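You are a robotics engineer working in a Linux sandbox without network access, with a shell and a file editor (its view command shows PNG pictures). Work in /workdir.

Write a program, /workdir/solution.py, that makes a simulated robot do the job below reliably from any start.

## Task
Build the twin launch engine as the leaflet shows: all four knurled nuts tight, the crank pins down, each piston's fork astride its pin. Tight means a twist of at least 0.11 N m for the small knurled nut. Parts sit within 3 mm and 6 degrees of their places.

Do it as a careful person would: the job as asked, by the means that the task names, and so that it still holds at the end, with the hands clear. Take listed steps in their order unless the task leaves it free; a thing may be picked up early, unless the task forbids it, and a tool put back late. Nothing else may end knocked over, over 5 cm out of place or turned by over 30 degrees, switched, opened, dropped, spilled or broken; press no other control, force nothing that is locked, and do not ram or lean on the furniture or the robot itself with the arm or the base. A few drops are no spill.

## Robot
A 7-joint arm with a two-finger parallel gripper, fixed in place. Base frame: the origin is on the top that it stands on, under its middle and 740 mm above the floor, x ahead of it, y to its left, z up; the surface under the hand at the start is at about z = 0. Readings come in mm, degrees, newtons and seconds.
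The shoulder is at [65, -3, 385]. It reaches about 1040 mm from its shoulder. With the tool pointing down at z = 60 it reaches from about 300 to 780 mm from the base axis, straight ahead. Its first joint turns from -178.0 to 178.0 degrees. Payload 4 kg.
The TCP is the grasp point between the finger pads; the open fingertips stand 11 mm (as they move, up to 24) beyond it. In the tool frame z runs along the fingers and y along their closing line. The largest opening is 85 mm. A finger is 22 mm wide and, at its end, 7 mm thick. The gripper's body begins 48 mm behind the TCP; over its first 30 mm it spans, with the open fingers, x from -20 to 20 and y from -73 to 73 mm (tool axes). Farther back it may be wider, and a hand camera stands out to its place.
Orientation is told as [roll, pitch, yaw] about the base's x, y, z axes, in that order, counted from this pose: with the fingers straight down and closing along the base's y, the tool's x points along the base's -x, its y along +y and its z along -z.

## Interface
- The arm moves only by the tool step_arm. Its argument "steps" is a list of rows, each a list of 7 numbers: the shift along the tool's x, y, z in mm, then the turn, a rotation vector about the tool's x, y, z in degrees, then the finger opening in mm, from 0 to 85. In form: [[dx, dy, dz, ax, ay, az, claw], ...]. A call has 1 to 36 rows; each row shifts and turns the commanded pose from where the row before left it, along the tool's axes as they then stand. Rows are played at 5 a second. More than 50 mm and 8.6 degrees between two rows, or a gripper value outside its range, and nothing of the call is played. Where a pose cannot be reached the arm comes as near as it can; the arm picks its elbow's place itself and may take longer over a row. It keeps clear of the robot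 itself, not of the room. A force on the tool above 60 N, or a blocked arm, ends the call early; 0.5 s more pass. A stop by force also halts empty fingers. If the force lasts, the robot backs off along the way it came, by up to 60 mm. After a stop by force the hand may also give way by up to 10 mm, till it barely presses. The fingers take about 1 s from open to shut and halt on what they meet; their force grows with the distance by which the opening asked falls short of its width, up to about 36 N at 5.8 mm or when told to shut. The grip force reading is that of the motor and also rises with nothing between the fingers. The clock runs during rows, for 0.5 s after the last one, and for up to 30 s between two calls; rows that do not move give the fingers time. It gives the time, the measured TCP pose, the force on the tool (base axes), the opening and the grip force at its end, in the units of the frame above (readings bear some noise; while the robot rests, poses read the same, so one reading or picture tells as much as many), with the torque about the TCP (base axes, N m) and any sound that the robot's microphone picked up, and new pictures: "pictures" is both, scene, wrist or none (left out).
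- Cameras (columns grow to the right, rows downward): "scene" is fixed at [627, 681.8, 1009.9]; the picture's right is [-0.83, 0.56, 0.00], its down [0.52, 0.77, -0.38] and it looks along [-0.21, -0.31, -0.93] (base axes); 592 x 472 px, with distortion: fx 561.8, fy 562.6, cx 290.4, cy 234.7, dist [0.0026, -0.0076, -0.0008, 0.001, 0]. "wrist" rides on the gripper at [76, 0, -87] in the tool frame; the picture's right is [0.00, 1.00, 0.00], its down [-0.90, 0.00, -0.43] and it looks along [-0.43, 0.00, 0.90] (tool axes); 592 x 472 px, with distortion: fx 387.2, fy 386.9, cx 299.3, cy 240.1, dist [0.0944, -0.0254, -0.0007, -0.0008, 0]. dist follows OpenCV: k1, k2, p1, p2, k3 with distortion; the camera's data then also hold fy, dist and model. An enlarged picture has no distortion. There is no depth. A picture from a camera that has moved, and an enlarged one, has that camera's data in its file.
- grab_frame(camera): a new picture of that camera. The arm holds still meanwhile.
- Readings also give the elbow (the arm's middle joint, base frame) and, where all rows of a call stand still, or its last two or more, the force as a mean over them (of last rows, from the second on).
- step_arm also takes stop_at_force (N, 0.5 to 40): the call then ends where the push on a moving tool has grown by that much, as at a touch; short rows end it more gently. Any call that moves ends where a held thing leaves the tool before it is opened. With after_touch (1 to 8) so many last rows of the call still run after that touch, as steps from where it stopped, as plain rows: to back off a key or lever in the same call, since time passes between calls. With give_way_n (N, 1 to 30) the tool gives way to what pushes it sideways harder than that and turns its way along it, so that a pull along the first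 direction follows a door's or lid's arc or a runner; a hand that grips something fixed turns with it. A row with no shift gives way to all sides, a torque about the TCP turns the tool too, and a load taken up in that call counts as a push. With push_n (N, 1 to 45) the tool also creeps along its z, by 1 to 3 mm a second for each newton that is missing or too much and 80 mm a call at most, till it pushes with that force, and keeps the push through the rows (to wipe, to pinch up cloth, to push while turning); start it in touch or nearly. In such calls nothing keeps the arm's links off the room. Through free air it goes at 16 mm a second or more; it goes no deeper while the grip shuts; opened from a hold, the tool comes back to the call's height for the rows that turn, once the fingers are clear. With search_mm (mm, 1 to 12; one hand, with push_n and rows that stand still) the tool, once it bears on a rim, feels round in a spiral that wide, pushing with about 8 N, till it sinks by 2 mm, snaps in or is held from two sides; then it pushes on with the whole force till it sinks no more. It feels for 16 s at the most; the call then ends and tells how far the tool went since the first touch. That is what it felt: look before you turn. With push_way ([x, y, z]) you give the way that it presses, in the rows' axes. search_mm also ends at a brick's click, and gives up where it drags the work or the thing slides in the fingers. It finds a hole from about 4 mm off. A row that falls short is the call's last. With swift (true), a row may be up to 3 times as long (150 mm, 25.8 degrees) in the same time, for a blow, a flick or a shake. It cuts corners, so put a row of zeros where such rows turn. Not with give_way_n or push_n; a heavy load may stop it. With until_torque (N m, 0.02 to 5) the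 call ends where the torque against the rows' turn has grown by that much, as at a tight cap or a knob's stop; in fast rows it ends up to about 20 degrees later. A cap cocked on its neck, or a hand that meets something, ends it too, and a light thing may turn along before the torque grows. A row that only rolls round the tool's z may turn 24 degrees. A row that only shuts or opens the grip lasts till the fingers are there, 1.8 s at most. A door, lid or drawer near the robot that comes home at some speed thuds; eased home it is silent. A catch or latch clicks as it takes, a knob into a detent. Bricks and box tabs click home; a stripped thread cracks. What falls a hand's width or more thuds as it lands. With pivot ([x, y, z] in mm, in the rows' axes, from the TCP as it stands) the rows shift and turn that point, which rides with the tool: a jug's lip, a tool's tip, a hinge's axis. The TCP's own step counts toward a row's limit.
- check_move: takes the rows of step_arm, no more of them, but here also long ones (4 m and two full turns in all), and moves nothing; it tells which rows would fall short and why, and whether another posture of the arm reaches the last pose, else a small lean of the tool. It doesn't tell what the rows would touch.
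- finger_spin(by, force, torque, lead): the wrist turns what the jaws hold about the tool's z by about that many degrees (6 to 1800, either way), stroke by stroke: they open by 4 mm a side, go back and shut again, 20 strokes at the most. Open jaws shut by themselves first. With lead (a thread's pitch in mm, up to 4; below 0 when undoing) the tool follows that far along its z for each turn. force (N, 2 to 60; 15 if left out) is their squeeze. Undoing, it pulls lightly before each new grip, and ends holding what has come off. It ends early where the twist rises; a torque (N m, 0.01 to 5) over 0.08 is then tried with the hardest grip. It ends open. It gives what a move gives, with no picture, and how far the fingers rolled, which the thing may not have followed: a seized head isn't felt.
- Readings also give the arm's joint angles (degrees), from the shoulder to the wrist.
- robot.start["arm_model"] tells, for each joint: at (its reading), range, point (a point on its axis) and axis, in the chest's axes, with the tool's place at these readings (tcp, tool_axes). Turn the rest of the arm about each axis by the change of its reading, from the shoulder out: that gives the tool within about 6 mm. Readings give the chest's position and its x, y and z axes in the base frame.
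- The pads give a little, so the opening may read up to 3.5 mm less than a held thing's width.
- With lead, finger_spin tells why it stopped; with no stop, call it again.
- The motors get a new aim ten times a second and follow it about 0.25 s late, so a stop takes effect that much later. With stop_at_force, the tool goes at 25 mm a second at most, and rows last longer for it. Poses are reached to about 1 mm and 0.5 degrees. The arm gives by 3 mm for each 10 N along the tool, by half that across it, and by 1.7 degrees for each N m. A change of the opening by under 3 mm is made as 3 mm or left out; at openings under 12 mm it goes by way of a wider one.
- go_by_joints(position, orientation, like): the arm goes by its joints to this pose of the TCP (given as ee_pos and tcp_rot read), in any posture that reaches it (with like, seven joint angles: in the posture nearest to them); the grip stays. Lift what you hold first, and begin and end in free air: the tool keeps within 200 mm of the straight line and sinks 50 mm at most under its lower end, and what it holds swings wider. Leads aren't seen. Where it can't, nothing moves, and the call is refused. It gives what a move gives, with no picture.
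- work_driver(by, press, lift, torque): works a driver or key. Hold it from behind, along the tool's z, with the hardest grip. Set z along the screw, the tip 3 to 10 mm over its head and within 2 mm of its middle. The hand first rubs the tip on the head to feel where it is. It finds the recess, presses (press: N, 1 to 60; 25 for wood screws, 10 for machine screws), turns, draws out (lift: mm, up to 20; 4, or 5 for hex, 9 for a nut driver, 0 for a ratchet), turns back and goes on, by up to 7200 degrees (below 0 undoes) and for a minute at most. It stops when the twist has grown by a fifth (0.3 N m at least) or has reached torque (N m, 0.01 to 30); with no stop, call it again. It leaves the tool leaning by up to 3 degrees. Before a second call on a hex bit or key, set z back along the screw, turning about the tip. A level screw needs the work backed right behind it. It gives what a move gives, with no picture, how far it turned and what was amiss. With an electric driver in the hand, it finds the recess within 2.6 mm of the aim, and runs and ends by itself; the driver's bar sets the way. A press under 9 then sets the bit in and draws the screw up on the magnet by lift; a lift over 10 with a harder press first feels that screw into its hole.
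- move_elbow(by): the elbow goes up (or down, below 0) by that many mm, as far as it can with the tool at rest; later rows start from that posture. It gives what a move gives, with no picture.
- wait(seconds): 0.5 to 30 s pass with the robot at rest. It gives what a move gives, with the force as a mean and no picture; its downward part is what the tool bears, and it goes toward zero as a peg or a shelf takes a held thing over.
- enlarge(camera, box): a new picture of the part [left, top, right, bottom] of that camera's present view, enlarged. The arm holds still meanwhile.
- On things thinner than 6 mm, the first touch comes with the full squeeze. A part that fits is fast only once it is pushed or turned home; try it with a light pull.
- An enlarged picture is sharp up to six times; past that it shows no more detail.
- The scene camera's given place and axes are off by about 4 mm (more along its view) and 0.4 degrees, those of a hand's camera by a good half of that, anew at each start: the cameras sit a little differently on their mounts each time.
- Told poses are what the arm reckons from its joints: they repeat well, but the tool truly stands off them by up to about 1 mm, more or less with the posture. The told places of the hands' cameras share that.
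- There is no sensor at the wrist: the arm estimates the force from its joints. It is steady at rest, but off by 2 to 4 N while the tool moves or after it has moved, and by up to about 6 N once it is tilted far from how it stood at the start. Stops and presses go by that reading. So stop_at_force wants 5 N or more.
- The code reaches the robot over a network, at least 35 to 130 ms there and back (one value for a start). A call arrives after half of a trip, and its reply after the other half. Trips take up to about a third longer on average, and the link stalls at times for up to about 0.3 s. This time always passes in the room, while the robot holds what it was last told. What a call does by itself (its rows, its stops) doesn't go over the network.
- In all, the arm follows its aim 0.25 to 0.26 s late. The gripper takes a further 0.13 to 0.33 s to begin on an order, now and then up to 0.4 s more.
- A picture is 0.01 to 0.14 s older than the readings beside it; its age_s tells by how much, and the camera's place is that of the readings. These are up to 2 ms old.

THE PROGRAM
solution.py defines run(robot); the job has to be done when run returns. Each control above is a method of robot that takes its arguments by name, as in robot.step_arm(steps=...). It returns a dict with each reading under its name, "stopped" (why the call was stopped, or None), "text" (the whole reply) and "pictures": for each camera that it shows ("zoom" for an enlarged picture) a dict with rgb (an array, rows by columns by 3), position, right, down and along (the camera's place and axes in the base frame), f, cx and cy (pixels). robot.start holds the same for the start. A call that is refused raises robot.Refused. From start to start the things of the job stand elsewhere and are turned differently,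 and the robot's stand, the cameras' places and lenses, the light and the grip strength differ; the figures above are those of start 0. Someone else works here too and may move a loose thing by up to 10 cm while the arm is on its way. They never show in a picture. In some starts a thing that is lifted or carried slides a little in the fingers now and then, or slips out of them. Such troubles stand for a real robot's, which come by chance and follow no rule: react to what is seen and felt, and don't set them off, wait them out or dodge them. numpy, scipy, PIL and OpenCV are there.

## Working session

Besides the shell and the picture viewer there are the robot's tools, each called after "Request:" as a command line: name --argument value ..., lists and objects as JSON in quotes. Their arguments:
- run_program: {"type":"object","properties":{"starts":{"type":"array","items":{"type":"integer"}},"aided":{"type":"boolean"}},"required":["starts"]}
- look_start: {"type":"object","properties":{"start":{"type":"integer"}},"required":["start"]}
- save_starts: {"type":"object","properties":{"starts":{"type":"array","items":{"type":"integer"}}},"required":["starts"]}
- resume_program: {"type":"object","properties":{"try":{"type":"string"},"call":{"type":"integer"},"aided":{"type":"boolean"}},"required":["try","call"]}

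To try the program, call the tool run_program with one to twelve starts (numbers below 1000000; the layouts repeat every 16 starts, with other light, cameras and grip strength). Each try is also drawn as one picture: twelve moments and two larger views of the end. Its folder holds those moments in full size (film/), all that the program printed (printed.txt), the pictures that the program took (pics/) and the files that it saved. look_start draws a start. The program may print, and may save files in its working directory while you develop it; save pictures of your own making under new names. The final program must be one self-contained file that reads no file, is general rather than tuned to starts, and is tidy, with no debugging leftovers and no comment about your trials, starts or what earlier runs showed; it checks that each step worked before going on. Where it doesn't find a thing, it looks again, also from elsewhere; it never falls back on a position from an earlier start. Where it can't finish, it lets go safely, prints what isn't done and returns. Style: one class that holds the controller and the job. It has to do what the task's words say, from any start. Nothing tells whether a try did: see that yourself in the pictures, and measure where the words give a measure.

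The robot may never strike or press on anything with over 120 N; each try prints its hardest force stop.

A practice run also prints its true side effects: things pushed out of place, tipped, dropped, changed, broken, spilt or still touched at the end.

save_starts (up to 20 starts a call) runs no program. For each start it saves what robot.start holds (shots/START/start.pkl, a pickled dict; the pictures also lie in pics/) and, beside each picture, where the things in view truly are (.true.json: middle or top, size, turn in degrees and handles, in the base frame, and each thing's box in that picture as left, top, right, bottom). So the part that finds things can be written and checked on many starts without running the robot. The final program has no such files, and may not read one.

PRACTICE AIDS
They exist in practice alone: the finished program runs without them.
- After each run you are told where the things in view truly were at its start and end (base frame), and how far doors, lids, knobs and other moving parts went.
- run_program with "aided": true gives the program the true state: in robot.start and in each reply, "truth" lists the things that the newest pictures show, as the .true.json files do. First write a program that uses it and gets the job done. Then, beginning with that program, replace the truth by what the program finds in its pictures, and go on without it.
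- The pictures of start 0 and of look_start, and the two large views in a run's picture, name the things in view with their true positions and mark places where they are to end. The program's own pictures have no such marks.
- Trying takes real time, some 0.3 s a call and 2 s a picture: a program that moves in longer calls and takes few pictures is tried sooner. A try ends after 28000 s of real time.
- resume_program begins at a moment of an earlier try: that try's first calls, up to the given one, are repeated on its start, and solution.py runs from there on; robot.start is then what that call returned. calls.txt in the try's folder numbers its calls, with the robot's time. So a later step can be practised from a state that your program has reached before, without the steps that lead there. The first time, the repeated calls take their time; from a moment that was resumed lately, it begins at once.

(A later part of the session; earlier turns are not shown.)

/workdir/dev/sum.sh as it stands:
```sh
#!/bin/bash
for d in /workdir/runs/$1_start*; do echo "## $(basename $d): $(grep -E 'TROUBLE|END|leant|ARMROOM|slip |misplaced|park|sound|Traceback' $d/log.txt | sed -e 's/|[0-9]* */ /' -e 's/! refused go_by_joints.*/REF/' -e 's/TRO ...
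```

View /tmp/m.png

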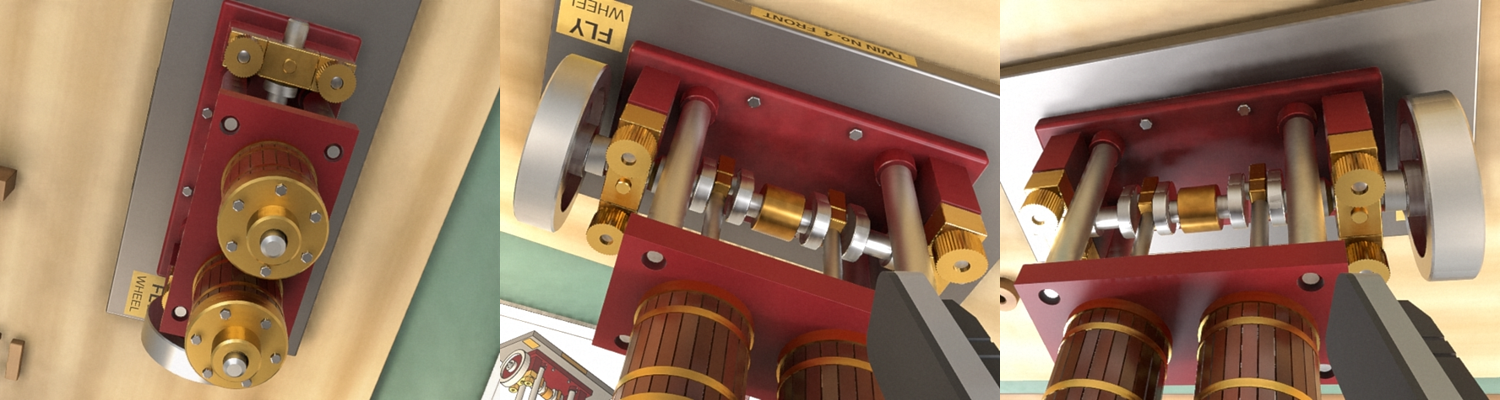

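Request:
run_program --starts '[185,177,176,181,189,183,196,201]' --aided true

```text
start 185: the program ran to its end; ended at 2352 s after 1160 calls; force stops 0; side effects: none; picture: runs/078_start185/film.png
truly, at the start (base frame, mm): bright twin crank middle [485.0, -165.0, 30.0], turned 45.0 degrees; brass bearing keep middle [209.0, -350.0, 18.0], turned 45.0 degrees; brass bearing keep middle [191.0, -389.0, 18.0], turned -142.0 degrees; maroon disc wheel middle [558.0, 19.0, 48.0], turned 0.0 degrees; turned pillar middle [308.0, -276.0, 61.0], turned 45.0 degrees; turned pillar middle [272.0, -241.0, 61.0], turned 45.0 degrees; turned pillar middle [341.0, -243.0, 61.0], turned 45.0 degrees; turned pillar middle [306.0, -208.0, 61.0], turned 45.0 degrees; maroon cylinder platform middle [160.0, -212.0, 24.0], turned 45.0 degrees; lagged cylinder middle [470.0, -117.0, 38.0], turned 145.0 degrees; fork-ended piston middle [488.0, 106.0, 87.0], turned 45.0 degrees; brass gland head middle [714.0, -25.0, 15.0], turned 136.0 degrees; lagged cylinder middle [711.0, 201.0, 18.0], turned 135.0 degrees; fork-ended piston middle [552.0, 170.0, 87.0], turned 45.0 degrees; brass gland head middle [779.0, 41.0, 16.0], turned 25.0 degrees; small knurled nut middle [260.0, -433.0, 18.0], turned 31.0 degrees
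truly, at the end (base frame, mm): bright twin crank middle [394.0, -58.0, 62.0], turned 45.0 degrees; brass bearing keep middle [341.0, -111.0, 72.0], turned 45.0 degrees; brass bearing keep middle [429.0, -23.0, 72.0], turned 45.0 degrees; maroon disc wheel middle [449.0, -2.0, 65.0], turned 45.0 degrees; turned pillar middle [401.0, -22.0, 85.0], turned -13.0 degrees; turned pillar middle [430.0, -51.0, 85.0], turned -76.0 degrees; turned pillar middle [369.0, -112.0, 85.0], turned 75.0 degrees; maroon cylinder platform middle [385.0, -67.0, 129.0], turned -135.0 degrees; lagged cylinder middle [368.0, -84.0, 153.0], turned 142.0 degrees; fork-ended piston middle [368.0, -84.0, 123.0], turned 45.0 degrees; brass gland head middle [367.0, -84.0, 183.0], turned -3.0 degrees; lagged cylinder middle [402.0, -50.0, 153.0], turned -9.0 degrees; fork-ended piston middle [402.0, -50.0, 123.0], turned 45.0 degrees; brass gland head middle [401.0, -50.0, 183.0], turned -136.0 degrees; small knurled nut middle [414.0, -8.0, 84.0], turned 98.0 degrees; small knurled nut middle [326.0, -96.0, 84.0], turned 109.0 degrees
Setback: the cylinder is no longer where it was.
Out of place at the last look: nothing

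start 177: the program ran to its end; ended at 2228 s after 1115 calls; force stops 0; side effects: none; picture: runs/078_start177/film.png
truly, at the start (base frame, mm): bright twin crank middle [560.0, 326.0, 30.0], turned 90.0 degrees; brass bearing keep middle [532.0, 8.0, 18.0], turned -175.0 degrees; brass bearing keep middle [495.0, 60.0, 18.0], turned 90.0 degrees; maroon disc wheel middle [607.0, 416.0, 48.0], turned -162.0 degrees; turned pillar middle [513.0, 122.0, 61.0], turned 90.0 degrees; turned pillar middle [463.0, 122.0, 61.0], turned 90.0 degrees; turned pillar middle [513.0, 169.0, 61.0], turned 90.0 degrees; turned pillar middle [463.0, 169.0, 61.0], turned 90.0 degrees; maroon cylinder platform middle [363.0, 63.0, 24.0], turned 90.0 degrees; lagged cylinder middle [555.0, 568.0, 38.0], turned 90.0 degrees; fork-ended piston middle [370.0, 520.0, 87.0], turned 90.0 degrees; brass gland head middle [450.0, 534.0, 23.0], turned 71.0 degrees; lagged cylinder middle [364.0, 658.0, 38.0], turned -149.0 degrees; fork-ended piston middle [370.0, 610.0, 87.0], turned 90.0 degrees; brass gland head middle [533.0, 707.0, 13.0], turned 56.0 degrees; small knurled nut middle [590.0, 208.0, 18.0], turned 87.0 degrees
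truly, at the end (base frame, mm): bright twin crank middle [420.0, 338.0, 62.0], turned 90.0 degrees; brass bearing keep middle [420.0, 387.0, 72.0], turned -90.0 degrees; brass bearing keep middle [420.0, 263.0, 72.0], turned 90.0 degrees; maroon disc wheel middle [420.0, 416.0, 65.0], turned -90.0 degrees; turned pillar middle [399.0, 368.0, 85.0], turned 150.0 degrees; turned pillar middle [441.0, 368.0, 85.0], turned 143.0 degrees; turned pillar middle [399.0, 282.0, 85.0], turned 46.0 degrees; turned pillar middle [441.0, 282.0, 85.0], turned 110.0 degrees; maroon cylinder platform middle [420.0, 325.0, 129.0], turned 90.0 degrees; lagged cylinder middle [420.0, 301.0, 153.0], turned -141.0 degrees; fork-ended piston middle [420.0, 301.0, 123.0], turned 90.0 degrees; brass gland head middle [420.0, 301.0, 183.0], turned 64.0 degrees; lagged cylinder middle [420.0, 349.0, 153.0], turned -38.0 degrees; fork-ended piston middle [420.0, 349.0, 123.0], turned 90.0 degrees; brass gland head middle [421.0, 349.0, 183.0], turned 85.0 degrees; small knurled nut middle [441.0, 263.0, 84.0], turned 62.0 degrees
Setback: the pillar slipped out of the fingers.
Out of place at the last look: nothing

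start 176: the program ran to its end; ended at 3184 s after 1533 calls; force stops 0; side effects: none; picture: runs/078_start176/film.png
truly, at the start (base frame, mm): bright twin crank middle [479.0, 423.0, 21.0], turned 45.0 degrees; brass bearing keep middle [592.0, 268.0, 18.0], turned -103.0 degrees; brass bearing keep middle [601.0, 404.0, 18.0], turned -122.0 degrees; maroon disc wheel middle [261.0, 356.0, 48.0], turned 127.0 degrees; turned pillar middle [628.0, 363.0, 61.0], turned -180.0 degrees; turned pillar middle [628.0, 313.0, 61.0], turned -180.0 degrees; turned pillar middle [581.0, 363.0, 61.0], turned -180.0 degrees; turned pillar middle [581.0, 313.0, 61.0], turned -180.0 degrees; maroon cylinder platform middle [687.0, 213.0, 24.0], turned -180.0 degrees; lagged cylinder middle [170.0, 339.0, 38.0], turned -140.0 degrees; fork-ended piston middle [230.0, 220.0, 87.0], turned -180.0 degrees; brass gland head middle [184.0, 173.0, 23.0], turned 175.0 degrees; lagged cylinder middle [91.0, 264.0, 38.0], turned 24.0 degrees; fork-ended piston middle [140.0, 220.0, 87.0], turned 180.0 degrees; brass gland head middle [74.0, 443.0, 23.0], turned 71.0 degrees; small knurled nut middle [789.0, 394.0, 18.0], turned 6.0 degrees
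truly, at the end (base frame, mm): bright twin crank middle [412.0, 270.0, 62.0], turned 180.0 degrees; brass bearing keep middle [487.0, 270.0, 72.0], turned -180.0 degrees; brass bearing keep middle [363.0, 270.0, 72.0], turned -180.0 degrees; maroon disc wheel middle [334.0, 270.0, 65.0], turned 0.0 degrees; turned pillar middle [382.0, 249.0, 85.0], turned 151.0 degrees; turned pillar middle [382.0, 291.0, 85.0], turned -135.0 degrees; turned pillar middle [468.0, 249.0, 85.0], turned 34.0 degrees; turned pillar middle [468.0, 291.0, 85.0], turned 50.0 degrees; maroon cylinder platform middle [425.0, 270.0, 129.0], turned 180.0 degrees; lagged cylinder middle [449.0, 270.0, 153.0], turned -174.0 degrees; fork-ended piston middle [449.0, 270.0, 123.0], turned 180.0 degrees; brass gland head middle [449.0, 270.0, 183.0], turned 168.0 degrees; lagged cylinder middle [401.0, 270.0, 153.0], turned -32.0 degrees; fork-ended piston middle [401.0, 270.0, 123.0], turned 180.0 degrees; brass gland head middle [401.0, 271.0, 183.0], turned 102.0 degrees; small knurled nut middle [363.0, 249.0, 84.0], turned 150.0 degrees
Setback: the nut slipped out of the fingers.
Setback: the pillar slipped out of the fingers.
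Setback: the platform slipped out of the fingers.
Setback: the crank could not be set with its pins down.
Out of place at the last look: nothing

start 181: the program ran to its end; ended at 2690 s after 1363 calls; force stops 0; side effects: lt cyl0 on the floor; picture: runs/078_start181/film.png
truly, at the start (base frame, mm): bright twin crank middle [374.0, 560.0, 30.0], turned -180.0 degrees; brass bearing keep middle [736.0, 507.0, 18.0], turned 171.0 degrees; brass bearing keep middle [532.0, 409.0, 18.0], turned -172.0 degrees; maroon disc wheel middle [207.0, 496.0, 48.0], turned -10.0 degrees; turned pillar middle [578.0, 513.0, 61.0], turned 180.0 degrees; turned pillar middle [578.0, 463.0, 61.0], turned 180.0 degrees; turned pillar middle [531.0, 513.0, 61.0], turned -180.0 degrees; turned pillar middle [531.0, 463.0, 61.0], turned 180.0 degrees; maroon cylinder platform middle [637.0, 363.0, 24.0], turned -180.0 degrees; lagged cylinder middle [182.0, 257.0, 19.0], turned 0.0 degrees; fork-ended piston middle [180.0, 370.0, 87.0], turned -180.0 degrees; brass gland head middle [253.0, 323.0, 23.0], turned 3.0 degrees; lagged cylinder middle [33.0, 417.0, 38.0], turned -115.0 degrees; fork-ended piston middle [90.0, 370.0, 87.0], turned -180.0 degrees; brass gland head middle [52.0, 622.0, 13.0], turned 175.0 degrees; small knurled nut middle [688.0, 622.0, 6.0], turned 103.0 degrees
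truly, at the end (base frame, mm): bright twin crank middle [361.0, 420.0, 62.0], turned 180.0 degrees; brass bearing keep middle [313.0, 419.0, 72.0], turned 0.0 degrees; brass bearing keep middle [437.0, 419.0, 72.0], turned 180.0 degrees; maroon disc wheel middle [283.0, 420.0, 65.0], turned 0.0 degrees; turned pillar middle [331.0, 441.0, 85.0], turned -175.0 degrees; turned pillar middle [417.0, 441.0, 85.0], turned -70.0 degrees; maroon cylinder platform middle [375.0, 420.0, 129.0], turned 180.0 degrees; lagged cylinder middle [105.0, 775.0, -721.0], turned 19.0 degrees; fork-ended piston middle [180.0, 370.0, 87.0], turned 180.0 degrees; brass gland head middle [253.0, 323.0, 23.0], turned 2.0 degrees; lagged cylinder middle [398.0, 419.0, 153.0], turned 115.0 degrees; fork-ended piston middle [90.0, 370.0, 87.0], turned 180.0 degrees; brass gland head middle [54.0, 639.0, 11.0], turned 169.0 degrees; small knurled nut middle [313.0, 441.0, 84.0], turned 153.0 degrees; small knurled nut middle [437.0, 441.0, 84.0], turned 57.0 degrees; small knurled nut middle [437.0, 399.0, 84.0], turned -1.0 degrees
Setback: the nut did not go home.
Setback: the cylinder slipped out of the fingers.
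Setback: no cylinder was found.
Setback: no cylinder was found.
Setback: no cylinder was found.
Setback: no cylinder was found.
Setback: no cylinder was found.
Setback: no cylinder was found.
Setback: no cylinder was found.
Setback: no cylinder was found.
Setback: no cylinder was found.
Setback: no cylinder was found.
Setback: no cylinder was found.
Setback: no cylinder was found.
Not done: cylinder, piston, piston, head, head

start 189: the program ran to its end; ended at 2672 s after 1327 calls; force stops 0; side effects: none; picture: runs/078_start189/film.png
truly, at the start (base frame, mm): bright twin crank middle [374.0, 510.0, 30.0], turned 180.0 degrees; brass bearing keep middle [725.0, 563.0, 16.0], turned 177.0 degrees; brass bearing keep middle [621.0, 399.0, 18.0], turned -156.0 degrees; maroon disc wheel middle [205.0, 441.0, 48.0], turned -160.0 degrees; turned pillar middle [578.0, 463.0, 61.0], turned 180.0 degrees; turned pillar middle [578.0, 413.0, 61.0], turned 180.0 degrees; turned pillar middle [531.0, 463.0, 61.0], turned 180.0 degrees; turned pillar middle [531.0, 413.0, 61.0], turned 180.0 degrees; maroon cylinder platform middle [637.0, 313.0, 24.0], turned 180.0 degrees; lagged cylinder middle [133.0, 356.0, 38.0], turned 4.0 degrees; fork-ended piston middle [180.0, 320.0, 87.0], turned -180.0 degrees; brass gland head middle [177.0, 265.0, 23.0], turned 139.0 degrees; lagged cylinder middle [15.0, 320.0, 38.0], turned 169.0 degrees; fork-ended piston middle [90.0, 320.0, 87.0], turned 180.0 degrees; brass gland head middle [73.0, 366.0, 23.0], turned 8.0 degrees; small knurled nut middle [616.0, 472.0, 18.0], turned 8.0 degrees
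truly, at the end (base frame, mm): bright twin crank middle [362.0, 370.0, 62.0], turned 180.0 degrees; brass bearing keep middle [313.0, 371.0, 72.0], turned 0.0 degrees; brass bearing keep middle [437.0, 370.0, 72.0], turned 0.0 degrees; maroon disc wheel middle [284.0, 370.0, 65.0], turned 180.0 degrees; turned pillar middle [332.0, 349.0, 85.0], turned 154.0 degrees; turned pillar middle [332.0, 391.0, 85.0], turned -174.0 degrees; turned pillar middle [418.0, 349.0, 85.0], turned 156.0 degrees; turned pillar middle [418.0, 391.0, 85.0], turned -148.0 degrees; maroon cylinder platform middle [375.0, 370.0, 129.0], turned 180.0 degrees; lagged cylinder middle [399.0, 370.0, 153.0], turned -23.0 degrees; fork-ended piston middle [398.0, 370.0, 123.0], turned 180.0 degrees; brass gland head middle [399.0, 370.0, 183.0], turned -54.0 degrees; lagged cylinder middle [351.0, 370.0, 153.0], turned 102.0 degrees; fork-ended piston middle [351.0, 371.0, 123.0], turned 0.0 degrees; brass gland head middle [351.0, 370.0, 183.0], turned -150.0 degrees; small knurled nut middle [437.0, 391.0, 84.0], turned -43.0 degrees
Setback: the keep does not sit right.
Out of place at the last look: nothing

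start 183: the program ran to its end; ended at 2268 s after 1139 calls; force stops 0; side effects: none; picture: runs/078_start183/film.png
truly, at the start (base frame, mm): bright twin crank middle [554.0, 96.0, 30.0], turned 135.0 degrees; brass bearing keep middle [763.0, -196.0, 18.0], turned 38.0 degrees; brass bearing keep middle [716.0, -124.0, 18.0], turned 172.0 degrees; maroon disc wheel middle [382.0, 217.0, 48.0], turned 57.0 degrees; turned pillar middle [665.0, -81.0, 61.0], turned 135.0 degrees; turned pillar middle [630.0, -117.0, 61.0], turned 135.0 degrees; turned pillar middle [632.0, -48.0, 61.0], turned 135.0 degrees; turned pillar middle [597.0, -83.0, 61.0], turned 135.0 degrees; maroon cylinder platform middle [601.0, -229.0, 24.0], turned 135.0 degrees; lagged cylinder middle [236.0, 76.0, 38.0], turned -148.0 degrees; fork-ended piston middle [283.0, 99.0, 87.0], turned 135.0 degrees; brass gland head middle [301.0, 152.0, 23.0], turned -21.0 degrees; lagged cylinder middle [303.0, 343.0, 38.0], turned -94.0 degrees; fork-ended piston middle [219.0, 163.0, 87.0], turned 135.0 degrees; brass gland head middle [231.0, 236.0, 23.0], turned 80.0 degrees; small knurled nut middle [739.0, -66.0, 18.0], turned 159.0 degrees
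truly, at the end (base frame, mm): bright twin crank middle [447.0, 6.0, 62.0], turned 135.0 degrees; brass bearing keep middle [412.0, 41.0, 72.0], turned 135.0 degrees; brass bearing keep middle [500.0, -47.0, 72.0], turned 135.0 degrees; maroon disc wheel middle [392.0, 61.0, 65.0], turned -45.0 degrees; turned pillar middle [411.0, 13.0, 85.0], turned 138.0 degrees; turned pillar middle [440.0, 42.0, 85.0], turned -174.0 degrees; turned pillar middle [471.0, -48.0, 85.0], turned 96.0 degrees; turned pillar middle [501.0, -19.0, 85.0], turned 169.0 degrees; maroon cylinder platform middle [456.0, -3.0, 129.0], turned 135.0 degrees; lagged cylinder middle [472.0, -20.0, 153.0], turned -14.0 degrees; fork-ended piston middle [472.0, -20.0, 123.0], turned 135.0 degrees; brass gland head middle [473.0, -20.0, 183.0], turned -103.0 degrees; lagged cylinder middle [439.0, 14.0, 153.0], turned -179.0 degrees; fork-ended piston middle [439.0, 14.0, 123.0], turned 136.0 degrees; brass gland head middle [439.0, 14.0, 183.0], turned 99.0 degrees; small knurled nut middle [515.0, -32.0, 84.0], turned -163.0 degrees
Out of place at the last look: nothing

start 196: the program ran to its end; ended at 2516 s after 1222 calls; force stops 0; side effects: none; picture: runs/078_start196/film.png
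truly, at the start (base frame, mm): bright twin crank middle [660.0, 61.0, 30.0], turned 135.0 degrees; brass bearing keep middle [883.0, -195.0, 18.0], turned -18.0 degrees; brass bearing keep middle [832.0, -324.0, 8.0], turned -41.0 degrees; maroon disc wheel middle [466.0, 131.0, 48.0], turned 147.0 degrees; turned pillar middle [771.0, -116.0, 61.0], turned 135.0 degrees; turned pillar middle [736.0, -152.0, 61.0], turned 135.0 degrees; turned pillar middle [738.0, -83.0, 61.0], turned 135.0 degrees; turned pillar middle [703.0, -119.0, 61.0], turned 135.0 degrees; maroon cylinder platform middle [707.0, -264.0, 24.0], turned 135.0 degrees; lagged cylinder middle [565.0, 216.0, 38.0], turned -135.0 degrees; fork-ended piston middle [389.0, 64.0, 87.0], turned 135.0 degrees; brass gland head middle [449.0, -85.0, 23.0], turned -55.0 degrees; lagged cylinder middle [406.0, 288.0, 38.0], turned -91.0 degrees; fork-ended piston middle [325.0, 127.0, 87.0], turned 135.0 degrees; brass gland head middle [288.0, 181.0, 23.0], turned 46.0 degrees; small knurled nut middle [760.0, -211.0, 18.0], turned 7.0 degrees
truly, at the end (base frame, mm): bright twin crank middle [553.0, -29.0, 62.0], turned 135.0 degrees; brass bearing keep middle [606.0, -82.0, 72.0], turned -45.0 degrees; brass bearing keep middle [519.0, 5.0, 72.0], turned -45.0 degrees; maroon disc wheel middle [498.0, 26.0, 65.0], turned -45.0 degrees; turned pillar middle [517.0, -23.0, 85.0], turned 113.0 degrees; turned pillar middle [547.0, 7.0, 85.0], turned 129.0 degrees; turned pillar middle [578.0, -84.0, 85.0], turned 142.0 degrees; turned pillar middle [607.0, -54.0, 85.0], turned 38.0 degrees; maroon cylinder platform middle [563.0, -39.0, 129.0], turned 135.0 degrees; lagged cylinder middle [580.0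, -55.0, 153.0], turned -73.0 degrees; fork-ended piston middle [579.0, -55.0, 123.0], turned 135.0 degrees; brass gland head middle [580.0, -55.0, 183.0], turned 115.0 degrees; lagged cylinder middle [546.0, -22.0, 153.0], turned 153.0 degrees; fork-ended piston middle [545.0, -21.0, 123.0], turned -44.0 degrees; brass gland head middle [546.0, -22.0, 183.0], turned -14.0 degrees; small knurled nut middle [591.0, -97.0, 84.0], turned -33.0 degrees
Out of place at the last look: nothing

start 201: the program ran to its end; ended at 2214 s after 1114 calls; force stops 0; side effects: none; picture: runs/078_start201/film.png
truly, at the start (base frame, mm): bright twin crank middle [485.0, -165.0, 30.0], turned 45.0 degrees; brass bearing keep middle [209.0, -350.0, 18.0], turned 45.0 degrees; brass bearing keep middle [191.0, -389.0, 18.0], turned -142.0 degrees; maroon disc wheel middle [558.0, 19.0, 48.0], turned 0.0 degrees; turned pillar middle [308.0, -276.0, 61.0], turned 45.0 degrees; turned pillar middle [272.0, -241.0, 61.0], turned 45.0 degrees; turned pillar middle [341.0, -243.0, 61.0], turned 45.0 degrees; turned pillar middle [306.0, -208.0, 61.0], turned 45.0 degrees; maroon cylinder platform middle [160.0, -212.0, 24.0], turned 45.0 degrees; lagged cylinder middle [470.0, -117.0, 38.0], turned 145.0 degrees; fork-ended piston middle [488.0, 106.0, 87.0], turned 45.0 degrees; brass gland head middle [714.0, -25.0, 15.0], turned 136.0 degrees; lagged cylinder middle [711.0, 201.0, 18.0], turned 135.0 degrees; fork-ended piston middle [552.0, 170.0, 87.0], turned 45.0 degrees; brass gland head middle [779.0, 41.0, 16.0], turned 25.0 degrees; small knurled nut middle [260.0, -433.0, 18.0], turned 31.0 degrees
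truly, at the end (base frame, mm): bright twin crank middle [394.0, -58.0, 62.0], turned 45.0 degrees; brass bearing keep middle [341.0, -110.0, 72.0], turned 45.0 degrees; brass bearing keep middle [429.0, -23.0, 72.0], turned 45.0 degrees; maroon disc wheel middle [449.0, -3.0, 65.0], turned -135.0 degrees; turned pillar middle [430.0, -51.0, 85.0], turned -75.0 degrees; turned pillar middle [340.0, -82.0, 85.0], turned 77.0 degrees; turned pillar middle [370.0, -112.0, 85.0], turned 72.0 degrees; maroon cylinder platform middle [385.0, -67.0, 129.0], turned -135.0 degrees; lagged cylinder middle [368.0, -84.0, 153.0], turned 144.0 degrees; fork-ended piston middle [368.0, -84.0, 123.0], turned 45.0 degrees; brass gland head middle [367.0, -84.0, 183.0], turned 0.0 degrees; lagged cylinder middle [402.0, -50.0, 153.0], turned -8.0 degrees; fork-ended piston middle [402.0, -50.0, 123.0], turned 45.0 degrees; brass gland head middle [401.0, -50.0, 183.0], turned -137.0 degrees; small knurled nut middle [326.0, -96.0, 84.0], turned 105.0 degrees; small knurled nut middle [444.0, -38.0, 84.0], turned -147.0 degrees
Out of place at the last look: nothing
```

```bash
cd /workdir; cp bak/final_073.py solution.py; for d in runs/078_start*; do echo "## $d"; grep -E "  crank |TILT" $d/log.txt | awk '{ if ($2=="TILT") printf "%s%s ", substr($3,1,3), $4; else printf "<%s> ", $5 }'; echo; grep ALLT $d/log.txt | tail -1 | cut -d' ' -f3-; done; dev/sum.sh 078
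```

```text
## runs/078_start176
<78.97> <23.24> <0.84> cra(0) kee(0) kee(0) nut(0) nut(0) nut(0) nut(0) <2.75> whe(2) pil(3) pil(3) pil(4) pil(4) <4.49> <-4.42> <3.68> <1.76> <-1.05> TRU(1) <-0.76> <4.61> <-2.34> <-1.05> TRU(2) pla(2) cyl(2) cyl(2) pis(3) pis(3) hea(3) hea(3) <-1.46> <3.60> <22.53> <-24.64> <-41.70> <32.29> TRU(3) <-7.89> <8.52> <-3.52> <-3.62> <-0.29> TRU(2) 
crank:2 keep:0 keep:0 wheel:13 pillar:0 pillar:0 pillar:0 pillar:0 platform:0 cylinder:0 piston:0 head:0 cylinder:0 piston:0 head:0 nut:0
## runs/078_start177
<-0.81> cra(2) kee(2) kee(2) nut(2) nut(3) nut(5) nut(7) <-11.13> <-0.39> whe(1) pil(1) pil(1) pil(1) pil(1) <-1.58> <4.42> <-3.15> <-1.41> TRU(1) pla(2) cyl(2) cyl(2) pis(3) pis(4) hea(4) hea(4) <-4.23> <3.25> <-2.40> TRU(2) 
crank:2 keep:0 keep:0 wheel:9 pillar:0 pillar:180 pillar:0 pillar:0 platform:0 cylinder:0 piston:0 head:0 cylinder:0 piston:0 head:0 nut:0
## runs/078_start181
<0.10> cra(1) kee(1) kee(1) nut(0) nut(0) nut(1) nut(1) <3.76> <-0.27> whe(1) pil(1) pil(1) pil(1) pil(1) <-1.70> <4.73> <-2.51> <-2.33> <-0.34> TRU(1) pla(1) cyl(1) 
## runs/078_start183
<-1.27> cra(2) kee(2) kee(2) nut(2) nut(3) nut(4) nut(6) <-10.93> <-1.18> whe(1) pil(1) pil(1) pil(2) pil(2) <-1.49> <4.06> <-2.39> <-2.20> <0.87> TRU(0) pla(0) cyl(0) cyl(0) pis(0) pis(0) hea(0) hea(0) <-1.89> <5.37> <-3.17> <-2.39> TRU(1) 
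crank:1 keep:0 keep:0 wheel:10 pillar:0 pillar:0 pillar:0 pillar:0 platform:0 cylinder:0 piston:0 head:0 cylinder:0 piston:0 head:0 nut:0
## runs/078_start185
<-0.83> cra(0) kee(0) kee(0) nut(1) nut(1) nut(1) nut(2) <-4.53> <-0.81> whe(1) pil(1) pil(1) pil(1) pil(1) <-1.24> <3.97> <-3.74> <-0.03> TRU(0) pla(1) cyl(1) cyl(1) pis(1) pis(1) hea(1) hea(2) <-2.60> <4.63> <-2.29> TRU(1) 
crank:1 keep:0 keep:0 wheel:10 pillar:0 pillar:0 pillar:0 pillar:0 platform:0 cylinder:0 piston:0 head:0 cylinder:0 piston:0 head:0 nut:0
## runs/078_start189
<0.26> cra(1) kee(1) kee(2) nut(3) nut(4) nut(5) nut(7) <-11.02> <0.26> whe(0) pil(0) pil(0) pil(1) pil(1) <-0.63> <4.26> <-2.22> <-1.78> <-0.26> TRU(0) pla(1) cyl(1) cyl(1) pis(1) pis(1) hea(1) hea(2) <-3.24> <5.36> <-3.82> <-0.81> TRU(1) 
crank:1 keep:0 keep:0 wheel:12 pillar:0 pillar:0 pillar:0 pillar:0 platform:0 cylinder:0 piston:0 head:0 cylinder:0 piston:0 head:0 nut:0
## runs/078_start196
<-0.76> cra(1) kee(1) kee(1) nut(1) nut(2) nut(3) nut(4) <-5.45> <0.08> whe(0) pil(0) pil(0) pil(0) pil(0) <0.66> <-4.60> <3.26> <0.88> TRU(1) pla(1) cyl(1) cyl(1) pis(1) pis(2) hea(2) hea(2) <1.44> <-4.19> <3.25> <0.73> TRU(1) 
crank:1 keep:0 keep:0 wheel:35 pillar:0 pillar:0 pillar:0 pillar:0 platform:0 cylinder:0 piston:0 head:0 cylinder:0 piston:1 head:0 nut:0
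## runs/078_start201
<-0.98> cra(1) kee(1) kee(1) nut(1) nut(1) nut(2) nut(2) <-1.69> whe(1) pil(2) pil(2) pil(2) pil(2) <-1.34> <4.24> <-2.46> <-1.91> <0.05> TRU(0) pla(0) cyl(0) cyl(0) pis(0) pis(0) hea(1) hea(1) <-0.05> <4.77> <-1.84> TRU(2) 
crank:2 keep:0 keep:0 wheel:13 pillar:0 pillar:0 pillar:0 pillar:0 platform:0 cylinder:0 piston:0 head:0 cylinder:0 piston:0 head:0 nut:0
## 078_start176: 397 park [-9.49 -117.7 43.0] 89.97;401 slip 0.00 20.60 [-9.94 -115.4 121.0];401 nut slipped out of the fingers ;457 ARMROOM 1.67 [-2.00 62.0 -1.00 116.0 107.0 -60.0 -2.00];461 ARMROOM 2.20 [-2.00 62.0 -1.00 116.0 107.0 -60.0 -2.00];665 slip 0.00 23.80 [-144.8 -79.2 164.0];665 pillar slipped out of the fingers ;902 slip 21.90 1.10 [-262.9 57.1 166.8];902 platform slipped out of the fingers ;1417 crank could not be set with its pins down ;1532 END 19;
## 078_start177: 602 slip 0.00 21.90 [-154.2 -49.2 202.7];602 pillar slipped out of the fingers ;1115 END 19;
## 078_start181: 217 nut did not go home ;357 park [271.3 -76.3 42.7] 4.35;461 park [257.8 -59.3 43.9] 11.87;883 park [244.7 -66.3 43.8] 90.05;887 slip 0.00 23.30 [325.1 -134.4 203.7];887 cylinder slipped out of the fingers ;1010 TROUBLE no cylinder was found ;1363 END 14;
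## 078_start183: 1136 END 19;
## 078_start185: 849 park [256.2 -68.4 44.3] 89.88;869 cylinder is no longer where it was ;1159 END 19;
## 078_start189: 155 park [261.3 -131.1 48.2] 20.21;183 park [292.2 -122.2 32.6] 109.56;210 park [294.3 -120.9 37.1] 27.93;266 keep does not sit right ;282 park [285.0 -94.6 34.6] 99.40;314 park [268.2 -111.0 34.1] 31.87;648 ARMROOM 1.01 [99.0 83.0 92.0 111.0 -83.0 90.0 -175.0];651 ARMROOM 0.70 [99.0 83.0 95.0 111.0 -82.0 93.0 -175.0];654 ARMROOM 0.57 [99.0 82.0 99.0 110.0 -80.0 96.0 -175.0];655 ARMROOM 1.37 [99.0 81.0 104.0 109.0 -77.0 100.0 -175.0];656 ARMROOM 2.47 [98.0 80.0 108.0 107.0 -75.0 104.0 -175.0];1327 END 19;
## 078_start196: 157 park [249.6 -131.7 37.2] 93.68;185 park [-0.27 -125.2 33.3] 26.06;400 park [242.2 -131.2 58.6] 5.72;496 park [237.2 -132.0 42.8] 1.59;1114 ARMROOM -9.00 [100.0 30.0 88.0 120.0 -35.0 63.0 66.0];1221 END 19;
## 078_start201: 836 park [256.4 -69.0 44.7] 89.93;1114 END 19;
```

```bash
cd /workdir; ls; ls src dev bak | head -150; wc -l src/*.py
```

```text
bak
dev
pics
runs
shots
solution.py
src
start0
bak:
final_058.py
final_061.py
final_073.py
src_031
src_034
src_039
src_047
src_052
src_055
src_057
src_058
src_061

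dev:
base.py
build.sh
calib1.py
calib2.py
devtools.py
dims.py
e1.py
e2.py
e3.py
ed.py
ex1.py
ex2.py
ex3.py
ex4.py
ex_blk.py
ex_eng.py
ex_post.py
ex_q.py
ex_ref.py
ex_ref2.py
ex_ref3.py
ex_sw.py
ex_sw2.py
ex_up.py
ex_wall.py
fake.py
final.py
geo.py
hops.py
layouts.sh
m1.pkl
m2.pkl
meas.py
mont.py
near.py
ortho.py
ov.py
pfit.py
r1.py
r2.py
r3.py
r4.py
r_end.py
r_force.py
r_park.py
r_stage.py
r_tilt.py
shapes.py
show.sh
slips.py
sol.py
sum.sh
surv.py
t77.py
t77b.py
t77c.py
t81.py
t95.py
t95b.py
t_all.py
t_cross.py
t_det.py
t_drop.py
t_end.py
t_flip.py
t_hand.py
t_hid.py
t_last.py
t_leaf.py
t_lean.py
t_lean2.py
t_lean3.py
t_lf.py
t_np.py
t_nutflip.py
t_pis.py
t_pis2.py
t_plan.py
t_prof.py
t_ref.py
t_rest.py
t_roll.py
t_sur.py
t_wall.py
t_wall2.py
t_way.py
t_wh.py
truthlib.py

src:
10_head.py
20_models.py
25_parts.py
30_sight.py
35_search.py
50_arm.py
60_find.py
70_job.py
   240 src/10_head.py
   171 src/20_models.py
   157 src/25_parts.py
   221 src/30_sight.py
   226 src/35_search.py
   277 src/50_arm.py
   217 src/60_find.py
   609 src/70_job.py
  2118 total
```

```bash
cd /workdir; grep -n "measure_crank\|true_crank\|SLEEVE_HOLDS\|SHAFT_END_HOLDS" src/*.py
```

```text
src/25_parts.py:120:SLEEVE_HOLDS = 19.8, [turn(Z, yaw) @ FINGERS_DOWN @ shift(0, 0, 4 - fingertip(20)) for yaw in (0, 180)]
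src/25_parts.py:121:SHAFT_END_HOLDS = 10.0, [shift(-85.5, 0, 0) @ turn(Y, -lean) @ FINGERS_DOWN @ shift(0, 0, 8 - fingertip(10))
src/70_job.py:409:    def measure_crank(self, crank):
src/70_job.py:425:    def true_crank(self, most_slid=1.0, most_rolled=3.0):
src/70_job.py:431:        width, holds = SHAFT_END_HOLDS if self.fitted("platform") else SLEEVE_HOLDS
src/70_job.py:434:            home, slid, roll = self.measure_crank(crank)
src/70_job.py:550:                self.attempt(self.true_crank, 1.5, 1.5)
src/70_job.py:556:            self.true_crank()
src/70_job.py:602:            if not self.persist(3, self.true_crank, 2.0):
```

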